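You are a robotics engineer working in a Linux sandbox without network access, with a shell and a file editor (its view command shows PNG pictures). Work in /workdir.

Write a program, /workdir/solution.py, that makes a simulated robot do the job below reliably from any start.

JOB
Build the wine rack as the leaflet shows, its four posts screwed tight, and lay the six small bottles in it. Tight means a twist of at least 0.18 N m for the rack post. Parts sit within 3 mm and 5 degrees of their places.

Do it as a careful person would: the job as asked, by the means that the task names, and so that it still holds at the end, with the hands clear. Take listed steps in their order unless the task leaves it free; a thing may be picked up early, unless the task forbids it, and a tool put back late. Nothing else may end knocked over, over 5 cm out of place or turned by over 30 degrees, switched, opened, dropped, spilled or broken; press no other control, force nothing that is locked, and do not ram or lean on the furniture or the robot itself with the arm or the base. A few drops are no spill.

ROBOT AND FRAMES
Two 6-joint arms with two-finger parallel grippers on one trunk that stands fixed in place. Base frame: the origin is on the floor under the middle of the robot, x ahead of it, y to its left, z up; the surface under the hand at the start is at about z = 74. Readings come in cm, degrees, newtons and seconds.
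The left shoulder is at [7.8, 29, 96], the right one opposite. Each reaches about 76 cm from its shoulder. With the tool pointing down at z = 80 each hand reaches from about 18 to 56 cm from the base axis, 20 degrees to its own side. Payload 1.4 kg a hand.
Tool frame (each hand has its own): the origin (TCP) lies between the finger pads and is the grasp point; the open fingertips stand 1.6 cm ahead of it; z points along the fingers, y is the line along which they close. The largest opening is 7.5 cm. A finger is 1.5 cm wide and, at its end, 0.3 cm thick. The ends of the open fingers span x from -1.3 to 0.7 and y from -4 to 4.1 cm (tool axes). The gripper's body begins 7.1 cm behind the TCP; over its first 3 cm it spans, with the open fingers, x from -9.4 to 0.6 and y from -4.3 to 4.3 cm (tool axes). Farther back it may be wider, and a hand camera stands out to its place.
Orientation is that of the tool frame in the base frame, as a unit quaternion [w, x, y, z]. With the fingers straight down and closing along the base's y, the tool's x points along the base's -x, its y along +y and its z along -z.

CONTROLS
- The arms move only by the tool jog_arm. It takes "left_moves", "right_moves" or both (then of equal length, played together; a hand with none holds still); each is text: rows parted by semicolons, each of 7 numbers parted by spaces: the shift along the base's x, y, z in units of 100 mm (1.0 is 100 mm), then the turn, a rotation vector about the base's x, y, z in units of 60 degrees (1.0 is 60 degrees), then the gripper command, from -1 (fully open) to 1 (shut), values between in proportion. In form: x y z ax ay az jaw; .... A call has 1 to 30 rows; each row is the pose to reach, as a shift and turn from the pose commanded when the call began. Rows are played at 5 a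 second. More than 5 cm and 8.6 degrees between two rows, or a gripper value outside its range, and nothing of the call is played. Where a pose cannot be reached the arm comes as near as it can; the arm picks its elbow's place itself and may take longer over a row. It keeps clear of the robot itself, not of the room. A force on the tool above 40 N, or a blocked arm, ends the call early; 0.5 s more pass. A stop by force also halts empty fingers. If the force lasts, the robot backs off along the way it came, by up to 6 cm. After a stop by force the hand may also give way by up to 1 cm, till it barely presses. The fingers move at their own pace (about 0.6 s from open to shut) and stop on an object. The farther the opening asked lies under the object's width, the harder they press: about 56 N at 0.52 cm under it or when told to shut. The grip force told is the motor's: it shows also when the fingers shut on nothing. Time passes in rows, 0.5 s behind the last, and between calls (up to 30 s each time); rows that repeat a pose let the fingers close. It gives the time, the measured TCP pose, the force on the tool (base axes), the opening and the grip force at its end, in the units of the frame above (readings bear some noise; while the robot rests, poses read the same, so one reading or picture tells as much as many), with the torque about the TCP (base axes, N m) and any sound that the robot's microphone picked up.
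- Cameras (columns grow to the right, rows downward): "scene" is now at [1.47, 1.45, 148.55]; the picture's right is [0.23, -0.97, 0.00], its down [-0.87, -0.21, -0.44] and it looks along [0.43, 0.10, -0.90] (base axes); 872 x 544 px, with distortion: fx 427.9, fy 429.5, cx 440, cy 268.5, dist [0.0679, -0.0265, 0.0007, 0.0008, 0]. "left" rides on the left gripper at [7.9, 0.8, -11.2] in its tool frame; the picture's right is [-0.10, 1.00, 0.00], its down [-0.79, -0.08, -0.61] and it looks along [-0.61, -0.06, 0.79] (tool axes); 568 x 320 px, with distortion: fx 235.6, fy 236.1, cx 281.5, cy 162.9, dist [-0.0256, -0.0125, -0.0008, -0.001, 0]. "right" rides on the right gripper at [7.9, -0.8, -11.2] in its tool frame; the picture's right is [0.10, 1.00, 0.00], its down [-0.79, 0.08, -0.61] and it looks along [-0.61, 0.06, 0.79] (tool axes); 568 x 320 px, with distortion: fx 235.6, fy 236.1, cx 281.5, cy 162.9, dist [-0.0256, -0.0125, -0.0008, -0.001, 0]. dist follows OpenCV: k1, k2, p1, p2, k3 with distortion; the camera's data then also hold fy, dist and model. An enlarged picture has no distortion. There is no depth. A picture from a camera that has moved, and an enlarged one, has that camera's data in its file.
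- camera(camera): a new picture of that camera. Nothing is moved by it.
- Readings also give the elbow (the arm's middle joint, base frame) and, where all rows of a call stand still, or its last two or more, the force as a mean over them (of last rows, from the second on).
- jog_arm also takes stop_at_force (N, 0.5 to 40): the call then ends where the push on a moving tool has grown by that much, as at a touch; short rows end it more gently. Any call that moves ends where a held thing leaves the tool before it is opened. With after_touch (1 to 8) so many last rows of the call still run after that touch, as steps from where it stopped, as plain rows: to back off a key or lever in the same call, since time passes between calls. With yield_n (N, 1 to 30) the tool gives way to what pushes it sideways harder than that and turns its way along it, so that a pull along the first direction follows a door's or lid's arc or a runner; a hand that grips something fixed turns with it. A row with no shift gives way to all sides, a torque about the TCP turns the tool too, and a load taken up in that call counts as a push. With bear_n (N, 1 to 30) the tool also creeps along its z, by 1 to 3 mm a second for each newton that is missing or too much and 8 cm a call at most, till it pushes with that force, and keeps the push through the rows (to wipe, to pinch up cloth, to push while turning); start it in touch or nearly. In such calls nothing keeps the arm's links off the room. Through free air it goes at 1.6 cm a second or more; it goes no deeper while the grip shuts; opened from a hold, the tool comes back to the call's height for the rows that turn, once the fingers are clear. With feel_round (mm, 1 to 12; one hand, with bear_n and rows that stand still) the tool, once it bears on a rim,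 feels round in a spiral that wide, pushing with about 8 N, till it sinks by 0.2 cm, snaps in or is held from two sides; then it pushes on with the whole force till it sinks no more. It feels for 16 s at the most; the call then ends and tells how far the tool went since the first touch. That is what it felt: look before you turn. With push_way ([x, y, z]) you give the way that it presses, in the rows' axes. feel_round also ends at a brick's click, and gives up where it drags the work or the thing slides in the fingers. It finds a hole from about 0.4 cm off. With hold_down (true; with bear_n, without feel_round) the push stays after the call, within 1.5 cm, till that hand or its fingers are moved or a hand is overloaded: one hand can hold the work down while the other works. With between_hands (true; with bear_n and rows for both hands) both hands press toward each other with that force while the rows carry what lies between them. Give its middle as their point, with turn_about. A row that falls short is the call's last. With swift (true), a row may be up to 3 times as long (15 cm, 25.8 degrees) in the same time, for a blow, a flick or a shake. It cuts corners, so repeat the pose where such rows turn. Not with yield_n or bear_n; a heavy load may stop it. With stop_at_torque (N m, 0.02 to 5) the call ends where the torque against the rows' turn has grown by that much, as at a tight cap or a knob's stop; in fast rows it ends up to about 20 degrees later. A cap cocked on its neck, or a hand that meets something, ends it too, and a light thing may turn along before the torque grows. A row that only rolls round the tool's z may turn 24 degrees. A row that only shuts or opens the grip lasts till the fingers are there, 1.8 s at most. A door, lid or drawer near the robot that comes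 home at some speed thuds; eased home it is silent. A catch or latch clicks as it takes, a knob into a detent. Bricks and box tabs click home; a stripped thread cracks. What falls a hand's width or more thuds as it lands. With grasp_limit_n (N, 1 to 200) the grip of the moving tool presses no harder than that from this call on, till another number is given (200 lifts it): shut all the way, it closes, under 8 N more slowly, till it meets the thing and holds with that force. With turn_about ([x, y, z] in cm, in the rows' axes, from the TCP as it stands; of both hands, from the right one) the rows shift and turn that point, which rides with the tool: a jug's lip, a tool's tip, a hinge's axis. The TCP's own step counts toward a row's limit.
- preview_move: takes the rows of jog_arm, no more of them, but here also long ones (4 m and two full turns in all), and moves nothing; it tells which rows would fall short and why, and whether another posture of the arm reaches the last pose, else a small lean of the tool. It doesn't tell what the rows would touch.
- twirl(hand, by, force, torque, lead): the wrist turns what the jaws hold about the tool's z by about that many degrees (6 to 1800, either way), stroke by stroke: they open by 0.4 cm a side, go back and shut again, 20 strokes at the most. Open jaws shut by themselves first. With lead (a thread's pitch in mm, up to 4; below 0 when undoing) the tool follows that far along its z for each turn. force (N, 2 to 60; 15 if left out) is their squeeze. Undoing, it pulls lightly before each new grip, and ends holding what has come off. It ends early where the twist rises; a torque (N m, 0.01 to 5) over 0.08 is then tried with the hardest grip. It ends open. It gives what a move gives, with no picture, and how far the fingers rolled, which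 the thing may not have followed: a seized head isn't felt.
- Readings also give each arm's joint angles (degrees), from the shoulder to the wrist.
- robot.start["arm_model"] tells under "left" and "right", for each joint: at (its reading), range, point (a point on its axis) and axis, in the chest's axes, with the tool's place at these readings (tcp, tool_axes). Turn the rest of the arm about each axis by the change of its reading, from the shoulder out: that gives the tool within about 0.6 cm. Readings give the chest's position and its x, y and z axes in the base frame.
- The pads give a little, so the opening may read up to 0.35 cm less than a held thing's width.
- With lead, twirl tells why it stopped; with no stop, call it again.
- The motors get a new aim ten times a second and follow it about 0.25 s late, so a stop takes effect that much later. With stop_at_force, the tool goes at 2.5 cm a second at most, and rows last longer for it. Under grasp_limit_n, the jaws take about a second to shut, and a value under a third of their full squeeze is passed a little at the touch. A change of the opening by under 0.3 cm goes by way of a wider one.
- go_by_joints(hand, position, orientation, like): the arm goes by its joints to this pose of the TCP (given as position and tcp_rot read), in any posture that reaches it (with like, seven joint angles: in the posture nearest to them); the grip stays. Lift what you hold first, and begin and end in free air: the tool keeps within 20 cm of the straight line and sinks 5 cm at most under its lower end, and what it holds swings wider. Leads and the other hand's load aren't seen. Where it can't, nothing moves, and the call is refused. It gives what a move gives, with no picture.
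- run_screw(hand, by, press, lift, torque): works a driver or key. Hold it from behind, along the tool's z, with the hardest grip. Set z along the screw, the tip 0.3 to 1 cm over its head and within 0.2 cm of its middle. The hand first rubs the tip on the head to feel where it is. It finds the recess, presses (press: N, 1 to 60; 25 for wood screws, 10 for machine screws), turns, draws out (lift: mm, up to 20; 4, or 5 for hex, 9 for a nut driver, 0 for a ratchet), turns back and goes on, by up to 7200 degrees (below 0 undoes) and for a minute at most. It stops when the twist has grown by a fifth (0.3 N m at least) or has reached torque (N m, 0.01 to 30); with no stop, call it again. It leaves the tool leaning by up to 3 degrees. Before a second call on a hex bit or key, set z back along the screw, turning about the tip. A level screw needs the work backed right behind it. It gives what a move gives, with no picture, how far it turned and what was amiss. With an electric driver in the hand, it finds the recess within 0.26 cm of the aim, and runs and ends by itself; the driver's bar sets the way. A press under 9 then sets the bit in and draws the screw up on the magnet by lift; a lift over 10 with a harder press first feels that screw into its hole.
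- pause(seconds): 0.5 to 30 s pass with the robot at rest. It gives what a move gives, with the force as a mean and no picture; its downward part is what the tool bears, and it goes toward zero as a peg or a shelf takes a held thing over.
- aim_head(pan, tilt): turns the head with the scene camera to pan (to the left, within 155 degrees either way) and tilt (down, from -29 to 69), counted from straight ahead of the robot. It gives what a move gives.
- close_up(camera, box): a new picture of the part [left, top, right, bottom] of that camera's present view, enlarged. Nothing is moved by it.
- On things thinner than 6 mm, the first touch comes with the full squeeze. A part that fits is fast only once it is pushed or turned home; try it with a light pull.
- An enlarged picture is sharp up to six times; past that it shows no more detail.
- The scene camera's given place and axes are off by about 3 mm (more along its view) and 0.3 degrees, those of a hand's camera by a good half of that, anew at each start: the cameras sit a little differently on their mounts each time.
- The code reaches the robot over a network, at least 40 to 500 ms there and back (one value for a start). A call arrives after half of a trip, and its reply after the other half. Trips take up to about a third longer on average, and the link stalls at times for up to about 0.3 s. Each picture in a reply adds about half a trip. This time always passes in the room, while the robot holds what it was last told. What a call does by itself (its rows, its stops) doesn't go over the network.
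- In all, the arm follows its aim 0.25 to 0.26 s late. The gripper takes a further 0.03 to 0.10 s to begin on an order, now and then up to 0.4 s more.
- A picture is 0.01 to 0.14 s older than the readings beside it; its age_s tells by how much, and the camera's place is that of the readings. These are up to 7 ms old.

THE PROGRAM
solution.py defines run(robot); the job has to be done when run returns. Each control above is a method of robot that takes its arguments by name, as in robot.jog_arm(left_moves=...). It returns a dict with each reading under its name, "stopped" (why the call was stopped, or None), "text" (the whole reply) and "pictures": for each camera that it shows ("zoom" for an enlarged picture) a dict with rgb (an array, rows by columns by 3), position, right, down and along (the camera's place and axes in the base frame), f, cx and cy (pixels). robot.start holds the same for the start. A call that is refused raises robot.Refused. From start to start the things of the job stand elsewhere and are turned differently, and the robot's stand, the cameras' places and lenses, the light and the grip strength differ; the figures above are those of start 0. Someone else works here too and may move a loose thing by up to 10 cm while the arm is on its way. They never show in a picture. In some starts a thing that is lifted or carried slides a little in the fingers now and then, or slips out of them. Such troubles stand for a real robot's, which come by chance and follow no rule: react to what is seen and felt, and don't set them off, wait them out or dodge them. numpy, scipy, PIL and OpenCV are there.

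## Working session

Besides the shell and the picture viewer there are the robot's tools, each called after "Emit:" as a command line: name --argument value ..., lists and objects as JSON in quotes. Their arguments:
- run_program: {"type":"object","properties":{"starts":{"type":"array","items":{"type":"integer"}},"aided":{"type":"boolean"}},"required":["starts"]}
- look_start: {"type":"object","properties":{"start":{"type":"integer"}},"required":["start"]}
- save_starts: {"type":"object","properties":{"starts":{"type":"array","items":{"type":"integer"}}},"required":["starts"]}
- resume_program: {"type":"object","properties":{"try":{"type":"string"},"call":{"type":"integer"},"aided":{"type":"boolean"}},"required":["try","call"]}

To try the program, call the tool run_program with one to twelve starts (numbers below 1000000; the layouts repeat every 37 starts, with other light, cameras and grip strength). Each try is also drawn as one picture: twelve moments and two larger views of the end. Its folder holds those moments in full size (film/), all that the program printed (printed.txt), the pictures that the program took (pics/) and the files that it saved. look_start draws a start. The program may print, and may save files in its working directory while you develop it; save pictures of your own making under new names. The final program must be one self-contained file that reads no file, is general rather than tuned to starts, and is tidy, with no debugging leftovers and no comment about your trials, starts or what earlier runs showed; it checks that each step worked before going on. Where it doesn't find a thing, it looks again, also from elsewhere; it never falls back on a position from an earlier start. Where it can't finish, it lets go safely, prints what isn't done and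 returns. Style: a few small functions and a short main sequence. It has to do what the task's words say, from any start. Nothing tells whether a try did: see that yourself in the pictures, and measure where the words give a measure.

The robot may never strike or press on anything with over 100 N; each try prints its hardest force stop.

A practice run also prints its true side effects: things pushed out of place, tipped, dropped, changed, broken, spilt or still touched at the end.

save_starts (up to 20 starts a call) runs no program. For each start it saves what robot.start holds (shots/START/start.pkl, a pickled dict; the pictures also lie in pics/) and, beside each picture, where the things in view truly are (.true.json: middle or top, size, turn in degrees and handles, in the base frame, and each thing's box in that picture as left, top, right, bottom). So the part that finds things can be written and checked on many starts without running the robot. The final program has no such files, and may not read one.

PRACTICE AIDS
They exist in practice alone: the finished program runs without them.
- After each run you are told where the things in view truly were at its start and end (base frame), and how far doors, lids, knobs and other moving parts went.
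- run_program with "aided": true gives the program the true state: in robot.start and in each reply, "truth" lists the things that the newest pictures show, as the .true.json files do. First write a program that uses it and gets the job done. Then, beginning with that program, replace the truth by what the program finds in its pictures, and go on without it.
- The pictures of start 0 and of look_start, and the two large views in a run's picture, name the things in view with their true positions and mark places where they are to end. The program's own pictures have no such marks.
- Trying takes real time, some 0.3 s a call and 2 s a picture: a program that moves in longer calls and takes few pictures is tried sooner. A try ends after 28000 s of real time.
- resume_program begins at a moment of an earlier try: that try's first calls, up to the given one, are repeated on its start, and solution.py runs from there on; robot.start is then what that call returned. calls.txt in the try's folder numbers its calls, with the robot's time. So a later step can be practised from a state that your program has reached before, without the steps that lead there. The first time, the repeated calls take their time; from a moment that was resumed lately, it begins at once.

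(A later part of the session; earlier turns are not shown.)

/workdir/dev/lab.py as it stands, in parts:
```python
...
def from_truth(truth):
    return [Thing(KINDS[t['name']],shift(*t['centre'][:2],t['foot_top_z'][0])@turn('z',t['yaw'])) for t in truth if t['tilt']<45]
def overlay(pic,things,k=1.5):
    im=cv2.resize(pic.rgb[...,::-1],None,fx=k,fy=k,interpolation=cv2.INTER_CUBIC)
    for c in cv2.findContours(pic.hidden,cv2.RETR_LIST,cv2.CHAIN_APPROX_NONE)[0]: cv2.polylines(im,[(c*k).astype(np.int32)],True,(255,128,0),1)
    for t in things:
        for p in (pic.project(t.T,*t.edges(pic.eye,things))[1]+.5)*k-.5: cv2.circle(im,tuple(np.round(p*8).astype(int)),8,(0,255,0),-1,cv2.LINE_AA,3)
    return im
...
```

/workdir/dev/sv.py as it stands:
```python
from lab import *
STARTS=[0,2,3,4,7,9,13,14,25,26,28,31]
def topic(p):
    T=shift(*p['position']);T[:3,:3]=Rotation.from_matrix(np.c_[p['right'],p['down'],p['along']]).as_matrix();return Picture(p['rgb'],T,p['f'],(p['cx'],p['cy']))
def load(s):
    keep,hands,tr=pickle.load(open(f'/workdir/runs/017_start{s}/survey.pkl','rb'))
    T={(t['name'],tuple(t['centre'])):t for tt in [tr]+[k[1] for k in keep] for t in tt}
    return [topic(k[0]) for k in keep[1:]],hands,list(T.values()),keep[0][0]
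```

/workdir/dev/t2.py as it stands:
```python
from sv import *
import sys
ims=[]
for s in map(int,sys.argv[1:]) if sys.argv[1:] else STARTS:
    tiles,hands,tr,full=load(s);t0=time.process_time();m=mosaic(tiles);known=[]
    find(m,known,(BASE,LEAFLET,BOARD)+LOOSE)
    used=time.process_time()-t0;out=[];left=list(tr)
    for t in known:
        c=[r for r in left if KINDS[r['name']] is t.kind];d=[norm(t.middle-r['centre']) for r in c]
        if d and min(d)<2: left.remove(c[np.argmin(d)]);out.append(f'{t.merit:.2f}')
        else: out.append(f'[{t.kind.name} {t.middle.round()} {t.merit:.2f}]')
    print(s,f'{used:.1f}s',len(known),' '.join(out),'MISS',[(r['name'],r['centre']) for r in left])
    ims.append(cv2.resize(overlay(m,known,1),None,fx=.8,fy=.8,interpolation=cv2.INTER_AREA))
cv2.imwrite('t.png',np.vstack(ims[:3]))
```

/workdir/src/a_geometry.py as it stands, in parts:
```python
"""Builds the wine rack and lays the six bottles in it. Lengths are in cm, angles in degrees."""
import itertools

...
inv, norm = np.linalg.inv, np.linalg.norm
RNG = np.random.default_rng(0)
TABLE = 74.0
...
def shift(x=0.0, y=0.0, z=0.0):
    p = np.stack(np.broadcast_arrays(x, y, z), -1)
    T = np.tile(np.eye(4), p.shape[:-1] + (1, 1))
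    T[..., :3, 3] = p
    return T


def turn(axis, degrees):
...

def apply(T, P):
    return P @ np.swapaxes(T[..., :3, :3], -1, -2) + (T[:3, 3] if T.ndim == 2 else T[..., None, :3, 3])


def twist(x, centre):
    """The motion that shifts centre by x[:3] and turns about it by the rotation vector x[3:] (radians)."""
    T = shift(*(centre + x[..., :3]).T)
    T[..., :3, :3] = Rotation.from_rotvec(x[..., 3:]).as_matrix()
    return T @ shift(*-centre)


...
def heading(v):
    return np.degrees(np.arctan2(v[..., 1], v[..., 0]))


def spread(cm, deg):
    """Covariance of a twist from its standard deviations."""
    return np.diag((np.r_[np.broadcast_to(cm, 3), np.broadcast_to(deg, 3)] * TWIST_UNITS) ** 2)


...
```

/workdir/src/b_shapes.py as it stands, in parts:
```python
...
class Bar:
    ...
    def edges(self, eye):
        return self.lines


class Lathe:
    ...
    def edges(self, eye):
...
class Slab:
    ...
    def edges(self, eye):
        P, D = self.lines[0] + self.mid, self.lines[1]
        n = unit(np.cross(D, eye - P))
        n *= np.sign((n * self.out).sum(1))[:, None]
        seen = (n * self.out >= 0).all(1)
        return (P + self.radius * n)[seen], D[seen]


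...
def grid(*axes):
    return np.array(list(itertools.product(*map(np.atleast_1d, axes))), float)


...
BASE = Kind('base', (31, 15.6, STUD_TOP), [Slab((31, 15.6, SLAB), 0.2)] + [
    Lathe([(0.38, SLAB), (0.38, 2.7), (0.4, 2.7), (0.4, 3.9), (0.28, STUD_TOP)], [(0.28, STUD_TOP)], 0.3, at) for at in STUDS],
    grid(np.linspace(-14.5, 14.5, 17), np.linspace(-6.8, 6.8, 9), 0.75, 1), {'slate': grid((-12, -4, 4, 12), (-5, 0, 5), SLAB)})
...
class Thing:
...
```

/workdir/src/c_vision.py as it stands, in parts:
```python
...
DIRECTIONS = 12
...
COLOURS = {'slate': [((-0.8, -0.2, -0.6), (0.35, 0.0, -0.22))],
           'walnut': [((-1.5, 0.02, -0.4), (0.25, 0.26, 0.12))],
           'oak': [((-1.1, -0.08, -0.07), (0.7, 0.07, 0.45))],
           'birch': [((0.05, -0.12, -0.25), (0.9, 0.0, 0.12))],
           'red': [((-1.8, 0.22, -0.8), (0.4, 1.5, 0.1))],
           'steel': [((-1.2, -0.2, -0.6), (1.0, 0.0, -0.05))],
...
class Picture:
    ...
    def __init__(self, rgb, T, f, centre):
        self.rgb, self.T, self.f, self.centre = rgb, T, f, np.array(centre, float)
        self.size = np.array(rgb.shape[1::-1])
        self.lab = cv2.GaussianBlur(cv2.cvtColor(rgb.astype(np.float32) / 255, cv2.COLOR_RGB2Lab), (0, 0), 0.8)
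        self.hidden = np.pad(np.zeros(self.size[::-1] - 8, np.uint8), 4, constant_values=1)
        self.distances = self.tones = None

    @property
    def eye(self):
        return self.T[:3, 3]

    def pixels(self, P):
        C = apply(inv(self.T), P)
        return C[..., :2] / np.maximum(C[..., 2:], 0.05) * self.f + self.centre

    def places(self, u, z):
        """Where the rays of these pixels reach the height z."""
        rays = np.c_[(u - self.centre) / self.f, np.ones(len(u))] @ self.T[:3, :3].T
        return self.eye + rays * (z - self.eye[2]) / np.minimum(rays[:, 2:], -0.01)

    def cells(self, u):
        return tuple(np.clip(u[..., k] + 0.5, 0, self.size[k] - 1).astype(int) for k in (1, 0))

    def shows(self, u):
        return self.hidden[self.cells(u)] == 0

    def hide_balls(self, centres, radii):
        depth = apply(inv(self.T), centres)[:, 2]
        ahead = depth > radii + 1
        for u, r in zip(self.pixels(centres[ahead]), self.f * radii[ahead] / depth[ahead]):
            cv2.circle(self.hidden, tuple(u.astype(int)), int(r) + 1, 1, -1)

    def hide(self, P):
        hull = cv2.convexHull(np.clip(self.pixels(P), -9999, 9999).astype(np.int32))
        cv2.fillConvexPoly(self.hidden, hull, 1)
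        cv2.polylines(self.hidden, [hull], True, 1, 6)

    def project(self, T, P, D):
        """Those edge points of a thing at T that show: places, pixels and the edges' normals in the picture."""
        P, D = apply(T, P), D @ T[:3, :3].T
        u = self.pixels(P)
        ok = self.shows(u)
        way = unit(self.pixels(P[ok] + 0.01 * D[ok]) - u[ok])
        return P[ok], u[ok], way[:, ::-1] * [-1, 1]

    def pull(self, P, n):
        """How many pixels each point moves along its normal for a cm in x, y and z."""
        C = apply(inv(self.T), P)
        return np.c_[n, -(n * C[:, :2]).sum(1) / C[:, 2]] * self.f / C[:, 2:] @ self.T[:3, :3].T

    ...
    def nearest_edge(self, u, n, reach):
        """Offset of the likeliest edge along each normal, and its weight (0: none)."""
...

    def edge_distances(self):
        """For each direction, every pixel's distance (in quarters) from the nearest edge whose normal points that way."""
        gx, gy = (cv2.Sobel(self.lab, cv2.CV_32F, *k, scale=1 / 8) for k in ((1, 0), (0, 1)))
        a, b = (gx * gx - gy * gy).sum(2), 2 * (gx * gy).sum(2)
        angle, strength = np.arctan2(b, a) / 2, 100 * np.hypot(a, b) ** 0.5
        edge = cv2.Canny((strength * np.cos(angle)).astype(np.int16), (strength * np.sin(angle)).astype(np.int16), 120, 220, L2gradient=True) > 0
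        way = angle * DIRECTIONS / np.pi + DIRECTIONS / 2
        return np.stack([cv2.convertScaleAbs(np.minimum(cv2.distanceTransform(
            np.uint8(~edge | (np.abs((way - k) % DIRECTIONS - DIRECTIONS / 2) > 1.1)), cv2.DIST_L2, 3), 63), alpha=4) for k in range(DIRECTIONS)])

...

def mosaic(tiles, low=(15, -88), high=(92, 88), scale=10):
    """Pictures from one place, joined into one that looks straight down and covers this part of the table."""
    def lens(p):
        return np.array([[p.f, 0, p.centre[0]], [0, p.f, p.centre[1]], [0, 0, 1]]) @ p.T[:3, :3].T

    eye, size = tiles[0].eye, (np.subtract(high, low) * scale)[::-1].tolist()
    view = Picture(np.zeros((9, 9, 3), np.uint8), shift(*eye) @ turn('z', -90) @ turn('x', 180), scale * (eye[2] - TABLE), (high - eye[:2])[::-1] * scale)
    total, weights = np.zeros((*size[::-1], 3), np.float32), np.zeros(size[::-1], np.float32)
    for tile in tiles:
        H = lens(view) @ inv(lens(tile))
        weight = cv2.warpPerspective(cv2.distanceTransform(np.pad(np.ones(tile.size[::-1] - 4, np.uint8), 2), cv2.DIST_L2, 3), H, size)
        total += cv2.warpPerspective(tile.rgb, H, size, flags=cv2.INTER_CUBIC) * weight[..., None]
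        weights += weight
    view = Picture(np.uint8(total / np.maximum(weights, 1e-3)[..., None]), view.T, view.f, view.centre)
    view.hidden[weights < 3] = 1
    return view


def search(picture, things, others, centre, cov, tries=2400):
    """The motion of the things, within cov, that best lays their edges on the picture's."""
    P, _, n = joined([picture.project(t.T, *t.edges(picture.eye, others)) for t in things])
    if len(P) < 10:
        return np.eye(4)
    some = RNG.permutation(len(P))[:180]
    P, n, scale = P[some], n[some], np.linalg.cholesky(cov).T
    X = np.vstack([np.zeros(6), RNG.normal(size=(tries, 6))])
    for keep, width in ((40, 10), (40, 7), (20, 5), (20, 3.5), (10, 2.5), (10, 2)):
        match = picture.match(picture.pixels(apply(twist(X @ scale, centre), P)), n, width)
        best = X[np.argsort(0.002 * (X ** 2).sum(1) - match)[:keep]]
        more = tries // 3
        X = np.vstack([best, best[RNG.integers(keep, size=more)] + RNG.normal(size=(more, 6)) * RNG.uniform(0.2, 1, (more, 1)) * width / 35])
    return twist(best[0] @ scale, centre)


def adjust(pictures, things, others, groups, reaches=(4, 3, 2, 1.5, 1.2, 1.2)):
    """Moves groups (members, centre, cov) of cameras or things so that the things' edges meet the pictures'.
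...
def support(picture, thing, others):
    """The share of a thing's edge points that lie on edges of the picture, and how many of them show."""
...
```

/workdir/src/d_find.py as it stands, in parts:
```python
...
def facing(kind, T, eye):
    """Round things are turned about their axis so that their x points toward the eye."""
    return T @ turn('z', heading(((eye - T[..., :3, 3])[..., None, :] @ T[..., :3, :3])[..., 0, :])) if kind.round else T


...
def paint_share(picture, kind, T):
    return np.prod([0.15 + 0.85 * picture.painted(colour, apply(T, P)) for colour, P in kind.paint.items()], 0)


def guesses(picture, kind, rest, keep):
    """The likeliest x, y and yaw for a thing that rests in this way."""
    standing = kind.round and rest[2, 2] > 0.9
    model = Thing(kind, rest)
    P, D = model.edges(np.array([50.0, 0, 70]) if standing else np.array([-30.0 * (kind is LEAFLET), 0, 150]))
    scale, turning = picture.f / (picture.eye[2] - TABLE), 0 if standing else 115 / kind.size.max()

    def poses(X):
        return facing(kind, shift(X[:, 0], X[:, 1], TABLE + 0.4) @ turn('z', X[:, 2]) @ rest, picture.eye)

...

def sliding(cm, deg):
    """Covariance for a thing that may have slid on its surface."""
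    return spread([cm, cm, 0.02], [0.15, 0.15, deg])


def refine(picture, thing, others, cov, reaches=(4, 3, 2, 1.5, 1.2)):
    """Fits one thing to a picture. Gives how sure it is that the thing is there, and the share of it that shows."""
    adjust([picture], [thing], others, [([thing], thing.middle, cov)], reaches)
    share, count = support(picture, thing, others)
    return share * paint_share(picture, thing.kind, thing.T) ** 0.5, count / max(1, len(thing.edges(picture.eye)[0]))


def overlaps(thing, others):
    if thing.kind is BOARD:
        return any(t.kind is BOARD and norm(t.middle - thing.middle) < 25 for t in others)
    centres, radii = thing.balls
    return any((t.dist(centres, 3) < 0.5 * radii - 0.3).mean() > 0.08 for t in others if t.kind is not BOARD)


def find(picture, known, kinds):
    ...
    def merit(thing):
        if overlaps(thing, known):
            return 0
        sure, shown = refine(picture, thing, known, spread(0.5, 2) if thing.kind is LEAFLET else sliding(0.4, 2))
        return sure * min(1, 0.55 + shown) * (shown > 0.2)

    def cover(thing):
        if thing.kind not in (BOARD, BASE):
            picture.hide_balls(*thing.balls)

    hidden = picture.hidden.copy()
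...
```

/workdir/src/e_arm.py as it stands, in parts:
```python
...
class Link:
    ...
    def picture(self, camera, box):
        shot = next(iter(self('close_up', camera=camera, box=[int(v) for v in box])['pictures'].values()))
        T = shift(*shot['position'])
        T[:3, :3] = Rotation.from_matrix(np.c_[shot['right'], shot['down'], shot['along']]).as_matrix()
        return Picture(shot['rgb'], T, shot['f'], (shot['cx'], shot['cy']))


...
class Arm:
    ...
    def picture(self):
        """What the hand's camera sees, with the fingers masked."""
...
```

View /workdir/dev/t.png

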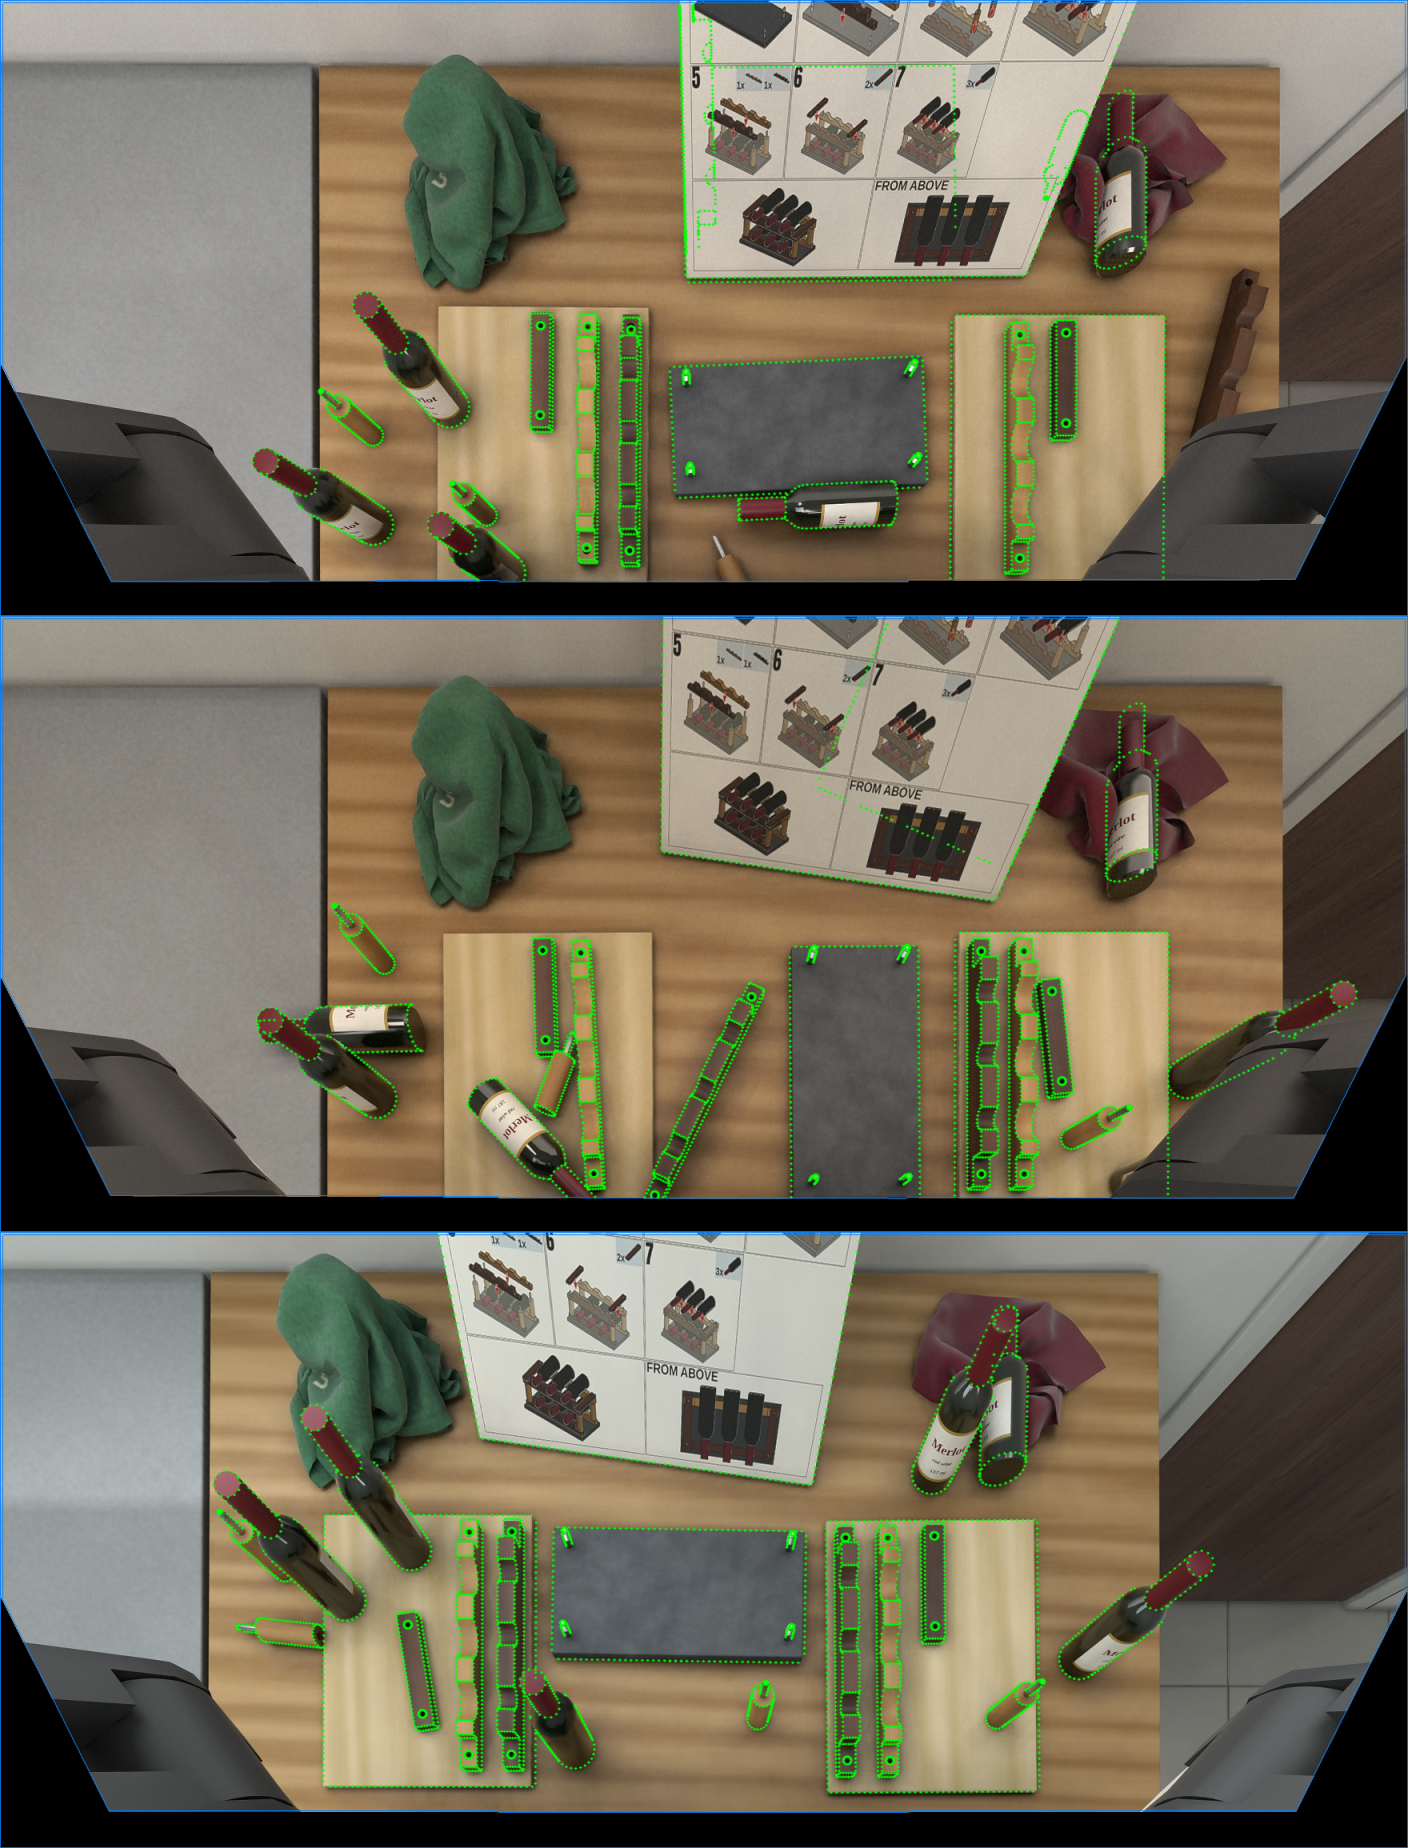

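```bash
cd /workdir; rm -rf .git; python - <<'E'
s=open('src/d_find.py').read()
i=s.index('def refine(');j=s.index('def overlaps')
s=s[:i]+'''def refine(picture, thing, others, cov, reaches=(4, 3, 2, 1.5, 1.2)):
    """Fits one thing to a picture. Gives the share of its edges that are found, and the share that show."""
    adjust([picture], [thing], others, [([thing], thing.middle, cov)], reaches)
    found, count = support(picture, thing, others)
    return found, count / max(1, len(thing.edges(picture.eye)[0]))


'''+s[j:]
s=s.replace('''        sure, shown = refine(picture, thing, known, spread(0.5, 2) if thing.kind is LEAFLET else sliding(0.4, 2))
        return sure * min(1, 0.55 + shown) * (shown > 0.2)
''','''        found, shown = refine(picture, thing, known, spread(0.5, 2) if thing.kind is LEAFLET else sliding(0.4, 2))
        return (0.3 + (found - 0.3) * min(1, 1.3 * shown)) * paint_share(picture, thing.kind, thing.T) ** 0.5
''')
s=s.replace('''        if thing.kind not in (BOARD, BASE):
            picture.hide_balls(*thing.balls)
''','''        if thing.kind is LEAFLET:
            picture.hide(apply(thing.T, grid((-22.5, 22.5), (-21, 21), 0)))
        elif thing.kind in LOOSE:
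            picture.hide_balls(*thing.balls)
''')
open('src/d_find.py','w').write(s)
E
cd dev; export OMP_NUM_THREADS=1; python -m cProfile -s cumtime t2.py 3 14 | head -40 | cut -c1-330; python - <<'E'
import pickle
r=pickle.load(open('/workdir/shots/0/start.pkl','rb'));print(r.keys());print({k:v for k,v in r['pictures']['scene'].items() if k!='rgb'})
E
```

```text
3 23.0s 17 0.88 [leaflet [ 68. -19.  94.] 0.72] [board [ 35. -44.  74.] 0.71] [board [36. 20. 74.] 0.58] 0.90 0.86 0.77 0.69 0.77 0.94 0.91 0.89 0.98 0.97 0.93 0.80 0.51 MISS [('neck rail', [42.4, -63.6, 75.9]), ('small merlot bottle', [19.4, -51.5, 84.0]), ('rack post', [26.2, -54.6, 79.8])]
14 23.6s 17 0.92 [leaflet [ 71. -17.  94.] 0.69] [board [ 35. -44.  74.] 0.71] [board [35. 19. 74.] 0.54] 0.88 0.75 0.62 0.62 0.55 0.94 0.82 0.95 0.97 0.94 0.98 0.93 0.87 MISS [('bottle rail', [34.9, 14.3, 76.2]), ('small merlot bottle', [20.5, -52.5, 84.0])]
         2495112 function calls (2478947 primitive calls) in 50.718 seconds

   Ordered by: cumulative time

   ncalls  tottime  percall  cumtime  percall filename:lineno(function)
    402/1    0.006    0.000   50.720   50.720 {built-in method builtins.exec}
        1    0.002    0.002   50.720   50.720 t2.py:1(<module>)
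        2    0.006    0.003   47.405   23.702 d_find.py:86(find)
       40    0.518    0.013   42.220    1.056 d_find.py:36(guesses)
      953    1.989    0.002   41.102    0.043 d_find.py:46(rate)
     1181    0.060    0.000   15.356    0.013 d_find.py:32(paint_share)
     1610    8.609    0.005   13.601    0.008 c_vision.py:104(painted)
     6602    5.988    0.001   11.830    0.002 c_vision.py:31(pixels)
    36235   11.131    0.000   11.282    0.000 a_geometry.py:42(apply)
      953    6.232    0.007    9.398    0.010 c_vision.py:97(match)
      347    0.004    0.000    4.942    0.014 d_find.py:96(merit)
      228    0.004    0.000    4.683    0.021 d_find.py:72(refine)
      228    0.234    0.001    3.553    0.016 c_vision.py:150(adjust)
       57    0.005    0.000    3.191    0.056 __init__.py:1(<module>)
      986    0.245    0.000    2.134    0.002 b_shapes.py:185(edges)
    33833    2.002    0.000    2.002    0.000 {method 'reduce' of 'numpy.ufunc' objects}
      953    0.633    0.001    1.908    0.002 d_find.py:43(poses)
    491/1    0.005    0.000    1.779    1.779 <frozen importlib._bootstrap>:1349(_find_and_load)
    490/1    0.006    0.000    1.779    1.779 <frozen importlib._bootstrap>:1304(_find_and_load_unlocked)
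    470/1    0.003    0.000    1.779    1.779 <frozen importlib._bootstrap>:911(_load_unlocked)
    382/1    0.002    0.000    1.779    1.779 <frozen importlib._bootstrap_external>:1017(exec_module)
   1162/3    0.023    0.000    1.778    0.593 <frozen importlib._bootstrap>:480(_call_with_frames_removed)
        1    0.000    0.000    1.775    1.775 sv.py:1(<module>)
        1    0.002    0.002    1.774    1.774 lab.py:1(<module>)
     3965    0.055    0.000    1.561    0.000 c_vision.py:40(cells)
    11895    0.768    0.000    1.505    0.000 c_vision.py:41(<genexpr>)
     1368    0.237    0.000    1.433    0.001 c_vision.py:74(nearest_edge)
     6026    0.489    0.000    1.325    0.000 b_shapes.py:175(dist)
     3344    0.021    0.000    1.161    0.000 {method 'all' of 'numpy.ndarray' objects}
        2    0.746    0.373    1.155    0.578 c_vision.py:87(edge_distances)
        1    0.000    0.000    1.141    1.141 a_geometry.py:1(<module>)
     3374    0.008    0.000    1.141    0.000 _methods.py:66(_all)
   365/39    0.002    0.000    0.987    0.025 <frozen importlib._bootstrap>:1398(_handle_fromlist)
dict_keys(['stopped', 'text', 't', 'left_position', 'left_tcp_rot', 'left_contact_force', 'left_torque', 'left_width', 'left_finger_force', 'left_joint angles', 'left_elbow', 'right_position', 'right_tcp_rot', 'right_contact_force', 'right_torque', 'right_width', 'right_finger_force', 'right_joint angles', 'right_elbow', 'chest position', 'chest axes', 'head pan, tilt', 'pictures', 'arm_model'])
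{'position': array([  1.47,   1.45, 148.55]), 'right': array([ 0.2329, -0.9725,  0.    ]), 'down': array([-0.871 , -0.2086, -0.4449]), 'along': array([ 0.4326,  0.1036, -0.8956]), 'f': 427.9, 'cx': 440.0, 'cy': 268.5, 'fy': 429.5, 'dist': array([ 0.0679, -0.0265,  0.0007,  0.0008,  0.    ]), 'model': 'radial', 'age_s': 0.038}
```

```bash
cd /workdir; python - <<'E'
s=open('src/a_geometry.py').read()
s=s.replace('''def apply(T, P):
    return P @ np.swapaxes(T[..., :3, :3], -1, -2) + (T[:3, 3] if T.ndim == 2 else T[..., None, :3, 3])
''','''def apply(T, P):
    """Any array of points under one pose, or a list of points under each of many poses."""
    if T.ndim == 2:
        return (P.reshape(-1, 3) @ T[:3, :3].T + T[:3, 3]).reshape(P.shape)
    return np.swapaxes((T[..., :3, :].reshape(-1, 4) @ np.c_[P, np.ones(len(P))].T).reshape(*T.shape[:-2], 3, len(P)), -1, -2)
''')
open('src/a_geometry.py','w').write(s)
s=open('src/c_vision.py').read()
s=s.replace("self.distances = self.tones = None\n","self.masks = {}\n")
s=s.replace('''    def pixels(self, P):
        C = apply(inv(self.T), P)
''','''    def pixels(self, P, T=np.eye(4)):
        C = apply(inv(self.T) @ T, P)
''')
s=s.replace("picture.pixels(apply(twist(X @ scale, centre), P))","picture.pixels(P, twist(X @ scale, centre))")
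i=s.index('    def edge_distances');j=s.index('def mosaic')
s=s[:i]+'''    @functools.cached_property
    def edge_map(self):
        """Which pixels lie on edges, and the angle of each pixel's gradient."""
        gx, gy = (cv2.Sobel(self.lab, cv2.CV_32F, *k, scale=1 / 8) for k in ((1, 0), (0, 1)))
        a, b = (gx * gx - gy * gy).sum(2), 2 * (gx * gy).sum(2)
        angle, strength = np.arctan2(b, a) / 2, 100 * np.hypot(a, b) ** 0.5
        edge = cv2.Canny((strength * np.cos(angle)).astype(np.int16), (strength * np.sin(angle)).astype(np.int16), 120, 220, L2gradient=True)
        return edge > 0, np.arctan2(cv2.blur(b, (3, 3)), cv2.blur(a, (3, 3))) / 2

    @functools.cached_property
    def distances(self):
        """For each direction, every pixel's distance (in quarters) from the nearest edge whose normal points that way."""
        edge, way = self.edge_map[0], self.edge_map[1] * (DIRECTIONS / np.pi)
        maps = np.empty((DIRECTIONS, *edge.shape), np.uint8)
        for k in range(DIRECTIONS):
            blank = np.ones(edge.shape, np.uint8)
            blank[edge] = np.abs((way[edge] - k + DIRECTIONS / 2) % DIRECTIONS - DIRECTIONS / 2) > 1.1
            maps[k] = 4 * np.minimum(cv2.distanceTransform(blank, cv2.DIST_L2, 3), 63)
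        return maps

    @functools.cached_property
    def tones(self):
        tones = np.log(cv2.blur(self.rgb, (3, 3)) + np.float32(6)) @ np.float32([[1 / 3, 1, 0], [1 / 3, -1.42, 1], [1 / 3, 0.42, -1]])
        some = tones[::5, ::5]
        return tones - np.median(some[(some[..., 2] > 0.2) & (np.abs(some[..., 1] - 0.07) < 0.1) & (some[..., 0] > 3.7)], 0)

    def match(self, u, n, width):
        """How well each row of pixels with normals n lies on the picture's edges, from 0 to 1."""
        cells, way = self.cells(u), np.round(heading(n) * (DIRECTIONS / 180)).astype(int) % DIRECTIONS
        worth = 1 / (1 + (np.arange(256) / (4 * width)) ** 2)
        return np.where(self.hidden.take(cells), 0.3, worth.take(self.distances.take(cells + way * self.hidden.size))).mean(-1)

    def painted(self, colour, u):
        """For each row of pixels, the share that has this colour; a hidden pixel counts half."""
        if colour not in self.masks:
            self.masks[colour] = np.any([cv2.inRange(self.tones, *bounds) for bounds in COLOURS[colour]], 0)
        cells = self.cells(u)
        return np.where(self.hidden.take(cells), 0.5, self.masks[colour].take(cells)).mean(-1)


'''+s[j:]
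s=s.replace('''        return tuple(np.clip(u[..., k] + 0.5, 0, self.size[k] - 1).astype(int) for k in (1, 0))
''','''        column, row = (np.clip(u[..., k] + 0.5, 0, self.size[k] - 1).astype(int) for k in (0, 1))
        return row * self.size[0] + column
''').replace("self.hidden[self.cells(u)] == 0","self.hidden.take(self.cells(u)) == 0")
open('src/c_vision.py','w').write(s)
s=open('src/a_geometry.py').read().replace('import itertools','import functools\nimport itertools');open('src/a_geometry.py','w').write(s)
s=open('src/d_find.py').read()
s=s.replace("picture.painted(colour, apply(T, P))","picture.painted(colour, picture.pixels(P, T))")
i=s.index('def guesses');j=s.index('def sliding')
s=s[:i]+'''def seeds(picture, P, D, n):
    """Rows of x, y and yaw that lay some level edge point (P, D) of a thing on some edge of the picture."""
    edge, angle = picture.edge_map
    v, u = RNG.choice(np.argwhere(edge & (picture.hidden == 0)), n).T
    k = RNG.choice(np.flatnonzero(np.abs(D[:, 2]) < 0.2), n)
    here, there = (picture.places(np.c_[u - d * np.sin(angle[v, u]), v + d * np.cos(angle[v, u])], TABLE + 0.4 + P[k, 2:]) for d in (0, 1))
    yaw = heading(there - here) - heading(D[k]) + RNG.choice((0, 180), n)
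    return np.c_[here[:, :2] - (turn('z', yaw)[:, :2, :3] @ P[k, :, None])[..., 0], yaw]


def guesses(picture, kind, rest, keep):
    """The likeliest x, y and yaw for a thing that rests in this way."""
    standing = kind.round and rest[2, 2] > 0.9
    P, D = Thing(kind, rest).edges(np.array([50.0, 0, 70]) if standing else np.array([-30.0 * (kind is LEAFLET), 0, 150]))
    scale, turning = picture.f / (picture.eye[2] - TABLE), 0 if standing else 115 / kind.size.max()

    def rate(X, count, width):
        T = facing(kind, shift(X[:, 0], X[:, 1], TABLE + 0.4) @ turn('z', X[:, 2]) @ rest, picture.eye)
        paint, some = paint_share(picture, kind, T), RNG.permutation(len(P))[:count]
        ok = paint > 0.35
        u = picture.pixels(P[some], T[ok])
        way = picture.pixels(P[some] + 0.1 * D[some], T[ok]) - u
        paint[ok] = picture.match(u, way[..., ::-1] * [-1, 1], width * scale) * paint[ok] ** 0.5
        return paint * ok

    if standing:
        X = picture.places(RNG.uniform(0, picture.size, (40000, 2)), TABLE)
    else:
        X = seeds(picture, apply(rest, P), D @ rest[:3, :3].T, 50000)
    X = X[(X[:, 0] > 12) & (X[:, 0] < 82) & (np.abs(X[:, 1]) < 76)]
    for cells, count, width in ((200, 24, 0.6), (60, 50, 0.4), (30, 80, 0.25), (20, 110, 0.2), (keep, 150, 0.15)):
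        scores = np.concatenate([rate(part, count, width) for part in np.array_split(X, 1 + len(X) // 3000)])
        X = X[np.argsort(-scores)[:20 * cells]]
        best = X[np.sort(np.unique(np.floor(X[:, :2] / 3) @ [1, 100], return_index=True)[1])[:cells]]
        X = np.repeat(best, 30, 0)
        X += RNG.normal(size=X.shape) * [width, width, width * turning] * (np.arange(len(X))[:, None] % 30) / 18
    return best


'''+s[j:]
open('src/d_find.py','w').write(s)
E
cd dev; sed -i "s/else: out.append(f'\[{t.kind.name} {t.middle.round()} {t.merit:.2f}\]')/else: out.append(f'[{t.kind.name[:5]} {t.middle[0]:.0f} {t.middle[1]:.0f} {t.merit:.2f}]')/" t2.py; export OMP_NUM_THREADS=1; python t2.py | sed 's/ 0\./ ./g;s/small merlot //g'
```

```text
0 6.4s 19 .55 [leafl 70 0 .71] [board 36 35 .80] [board 36 -30 .74] .87 .84 .85 .83 .79 .88 .86 .89 .85 .97 .98 [post 27 -41 .98] .98 .98 .80 MISS [('bottle', [20.8, 56.7, 83.2])]
2 6.0s 20 .90 [leafl 77 -8 .66] [board 45 -39 .73] [board 45 24 .66] .86 .87 .81 .72 .72 .54 .96 .67 .97 .93 1.00 .96 .99 [post 53 -27 .99] .75 .65 MISS []
3 7.7s 17 .88 [leafl 68 -19 .72] [board 35 -44 .71] [board 36 20 .58] .89 .86 .78 .77 .69 .94 .91 .89 .98 .97 .93 .80 .51 MISS [('neck rail', [42.4, -63.6, 75.9]), ('bottle', [19.4, -51.5, 84.0]), ('rack post', [26.2, -54.6, 79.8])]
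4 5.6s 20 .95 [leafl 78 -5 .63] [board 45 -35 .60] [board 43 29 .62] .89 .92 .83 .79 .91 .82 .97 .96 .95 .96 .99 .98 .99 .97 [post 36 -38 .97] .96 MISS []
7 6.5s 18 .97 [leafl 74 -1 .68] [board 40 31 .57] .85 .82 .75 .71 .71 .97 .81 .97 .86 .97 .97 [post 61 -35 .99] .94 .89 .79 MISS [('bottle', [27.6, -52.4, 83.2])]
9 6.1s 19 .78 [leafl 72 3 .66] [board 39 35 .64] [board 40 -29 .52] .91 .84 .83 .81 .76 .96 .95 .97 .94 .97 [cross 69 -62 .61] .96 .96 [post 36 -13 .90] .84 MISS [('cross tie', [46.0, 51.7, 75.1]), ('bottle', [28.2, 60.0, 76.4])]
13 5.5s 19 .93 [leafl 81 1 .61] [board 46 -35 .64] .89 .87 .86 .84 .81 .79 .86 .77 .87 .75 .98 .94 [post 49 -41 .99] .97 .87 .64 MISS []
14 6.5s 18 .92 [leafl 70 -17 .71] [board 35 -44 .71] [board 35 19 .54] .89 .75 .63 .56 .59 .94 .82 .95 .83 .97 .94 .98 .92 .87 MISS [('bottle', [20.5, -52.5, 84.0])]
25 6.6s 20 .75 [leafl 75 6 .69] [board 39 -28 .82] [board 39 34 .67] .77 .77 .80 .74 .72 .57 .85 .85 .91 .91 .91 .88 [post 31 -36 .97] .97 .90 .79 MISS []
26 6.0s 19 .94 [leafl 67 -2 .73] [board 35 30 .57] [board 35 -34 .51] .88 .88 .81 .79 .70 .63 .96 .93 .97 .96 1.00 .97 .86 .77 [post 20 -10 .94] MISS [('rack post', [50.2, 48.7, 75.3])]
28 6.3s 20 .86 [leafl 78 -2 .63] [board 45 -29 .51] [board 45 34 .60] .89 .88 .82 .73 .76 .67 .96 .95 .98 .97 .98 .77 .99 .98 [post 50 -34 .97] .88 MISS []
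31 6.0s 19 [leafl 74 3 .67] [board 41 -29 .75] [board 36 35 .59] .92 .88 .82 .79 .82 .86 .82 .81 .78 .78 .92 .87 .99 .97 [post 32 -9 .84] .64 MISS [('slate base', [42.5, 2.5, 76.1])]
```

```bash
cd /workdir/dev; cat > t3.py <<'E'
from sv import *
ims=[]
for s in (0,31,7,13,26,9):
    tiles,hands,tr,full=load(s);m=mosaic(tiles);known=from_truth(tr);T0=m.T
    adjust([m],known,known,[([m],T0[:3,3],spread(.4,.4))],(10,8,5,3,2,1.5))
    b=known[0];u=m.pixels(BASE.paint['slate'],b.T).astype(int);t=m.tones[u[:,1],u[:,0]]
    print(s,'base',t.min(0),t.max(0),support(m,b,known))
    for X in guesses(m,BOARD,np.eye(4),3):
        th=Thing(BOARD,shift(*X[:2],74)@turn('z',X[2]));f=refine(m,th,known,sliding(.4,2))
        u=np.clip(m.pixels(BOARD.paint['birch'],th.T).astype(int),0,m.size-1);t=m.tones[u[:,1],u[:,0]]
        P,u,n=m.project(th.T,*th.edges(m.eye,known));off,w=m.nearest_edge(u,n,4);L=apply(inv(th.T),P);g=m.pull(P,n)@th.T[:3,:3]
        o=[]
        for ax in (0,1):
            for sg in (-1,1):
                k=(sg*L[:,ax]>BOARD.size[ax]/2-.1)&(L[:,2]>.5)&(w>0);o.append(np.median(off[k]/g[k,ax]*sg) if k.any() else np.nan)
        print('  ',X,np.round(f,2),'paint',paint_share(m,BOARD,th.T).round(2),np.median(t,0),np.array(o));known.append(th)
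    if s in(7,26): ims.append(overlay(m,[k for k in known if k.kind is BOARD],1)[300:760,250:1500])
cv2.imwrite('t.png',np.vstack(ims))
E
python t3.py
```

```text
0 base [-0.36 -0.09 -0.33] [-0.13 -0.07 -0.32] (np.float64(0.7459016393442623), 244)
   [  34.86   34.25 -179.6 ] [0.59 0.72] paint 0.73 [ 0.2  -0.06 -0.04] [ 0.     nan -0.13   nan]
   [ 72.08  -4.89 268.48] [0.61 1.  ] paint 0.79 [ 0.44 -0.07 -0.24] [0.12 0.06  nan 0.04]
   [ 34.88 -29.09 180.1 ] [0.6  0.75] paint 0.63 [ 0.16 -0.06 -0.09] [ 0. nan nan  0.]
31 base [-0.34 -0.08 -0.33] [-0.13 -0.06 -0.3 ] (np.float64(0.9012345679012346), 243)
   [ 39.73 -29.33  -0.07] [0.77 0.94] paint 0.95 [ 0.24 -0.05 -0.07] [  nan  0.04 -0.25   nan]
   [39.73 34.28  0.12] [0.68 0.96] paint 0.57 [ 0.04 -0.05 -0.08] [ nan 0.06  nan 0.  ]
   [ 35.51 -29.41 179.83] [0.54 0.91] paint 0.89 [ 0.23 -0.05 -0.07] [-0.01   nan   nan -0.24]
7 base [-0.38 -0.09 -0.35] [-0.18 -0.07 -0.34] (np.float64(0.9426229508196722), 244)
   [ 39.75 -34.25   0.1 ] [0.53 0.98] paint 0.79 [ 0.24 -0.03 -0.07] [nan  0.  0. nan]
   [  40.24   30.29 -177.21] [0.84 0.89] paint 0.52 [ 0.12 -0.05 -0.1 ] [0.01  nan 0.16  nan]
   [ 39.74 -36.62  -0.01] [0.34 0.68] paint 0.89 [ 0.21 -0.06 -0.09] [  nan -0.    0.09   nan]
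13 base [-0.34 -0.11 -0.36] [-0.17 -0.06 -0.34] (np.float64(0.8401639344262295), 244)
   [  44.65   29.37 -179.96] [0.79 0.86] paint 0.73 [ 0.26 -0.06 -0.06] [ 0.02   nan -0.24   nan]
   [ 44.73 -34.24  -0.3 ] [0.58 0.95] paint 0.73 [ 0.17 -0.07 -0.06] [  nan  0.06 -0.06   nan]
   [  40.06  -34.26 -360.22] [0.41 0.74] paint 0.68 [ 0.21 -0.07 -0.06] [  nan   nan -0.25   nan]
26 base [-0.32 -0.12 -0.36] [-0.12 -0.07 -0.32] (np.float64(0.9180327868852459), 244)
   [34.9  29.26  0.07] [0.75 0.65] paint 0.73 [ 0.24 -0.06 -0.08] [  nan -0.     nan -0.23]
   [  34.93  -34.37 -179.76] [0.7  0.71] paint 0.68 [ 0.16 -0.07 -0.07] [-0.01   nan   nan -0.05]
   [34.89 30.37  0.29] [0.63 0.38] paint 0.73 [ 0.21 -0.06 -0.06] [  nan  0.     nan -0.48]
9 base [-0.31 -0.11 -0.33] [-0.09 -0.07 -0.3 ] (np.float64(0.7016806722689075), 238)
   [39.75 34.25  0.2 ] [0.67 0.88] paint 0.73 [ 0.21 -0.06 -0.06] [ nan 0.04  nan 0.14]
   [ 39.83 -29.28   0.21] [0.78 0.83] paint 0.68 [ 0.16 -0.07 -0.04] [  nan  0.02 -0.17   nan]
   [74.3   7.24 89.9 ] [0.26 1.  ] paint 0.68 [ 0.36 -0.08 -0.22] [-0.09  0.08  0.27   nan]
```

View /workdir/dev/t.png

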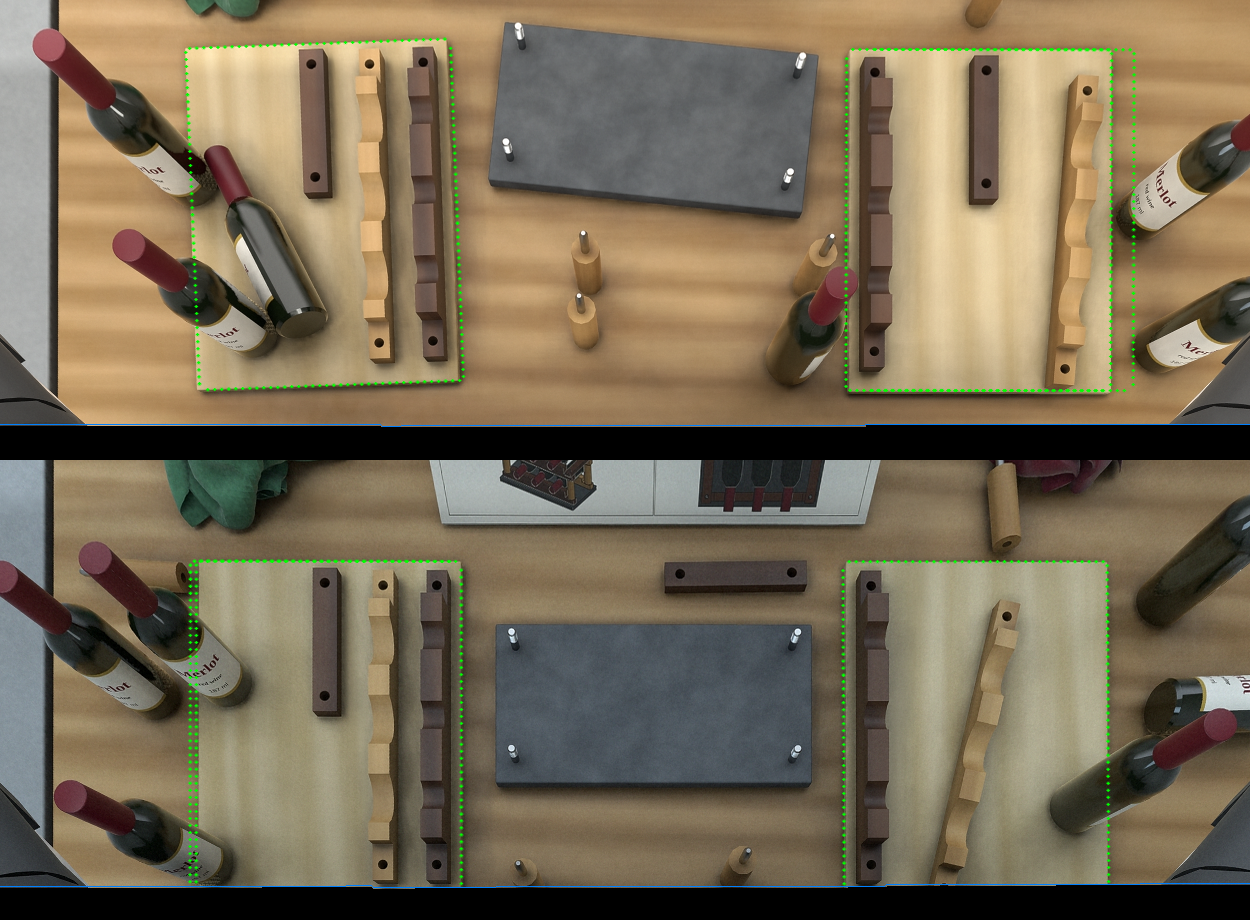

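```bash
cd /workdir; python - <<'E'
s=open('src/b_shapes.py').read()
s=s.replace("seen = (n * self.out >= 0).all(1)\n","seen = (n * self.out >= 0).all(1) | (self.out[:, 2] > 0) & (self.radius < 0.1)\n").replace("33.5","33")
open('src/b_shapes.py','w').write(s)
E
cd dev; cat > t3.py <<'E'
from sv import *
ims=[]
for s in (0,31,9):
    tiles,hands,tr,full=load(s);m=mosaic(tiles);known=[]
    for X in guesses(m,BASE,np.eye(4),3):
        th=Thing(BASE,shift(*X[:2],74)@turn('z',X[2]));f=refine(m,th,known,sliding(.4,2))
        print('  ',X,np.round(f,2),'paint',paint_share(m,BASE,th.T).round(2))
    known=from_truth(tr);T0=m.T
    adjust([m],known,known,[([m],T0[:3,3],spread(.4,.4))],(10,8,5,3,2,1.5));print(refine(m,known[0],known,sliding(.1,.5)))
    u=m.pixels(known[0].middle).astype(int);c=(slice(u[1]-180,u[1]+180),slice(u[0]-200,u[0]+200))
    e=m.rgb[...,::-1].copy();e[m.edge_map[0]]=(0,0,255)
    ims.append(np.vstack([overlay(m,known[:1],1)[c],e[c]]))
cv2.imwrite('t.png',cv2.resize(np.hstack(ims),None,fx=1.3,fy=1.3))
E
python t3.py
```

```text
   [ 41.36   2.42 -85.76] [0.55 1.  ] paint 1.0
   [ 41.34   3.23 -85.88] [0.33 1.  ] paint 1.0
   [41.74 -2.6  94.19] [0.32 1.  ] paint 0.79
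(np.float64(0.9344262295081968), 1.0)
   [43.25  3.03 90.39] [0.48 1.  ] paint 1.0
   [43.2   2.96 90.33] [0.45 1.  ] paint 1.0
   [ 41.98   3.04 -90.72] [0.34 1.  ] paint 1.0
(np.float64(0.9012345679012346), 0.9959016393442623)
   [ 37.5    3.41 167.81] [0.77 1.  ] paint 1.0
   [  37.55    2.96 -190.53] [0.45 1.  ] paint 1.0
   [ 35.94   3.71 167.86] [0.42 0.97] paint 1.0
(np.float64(0.7100840336134454), 1.0)
```

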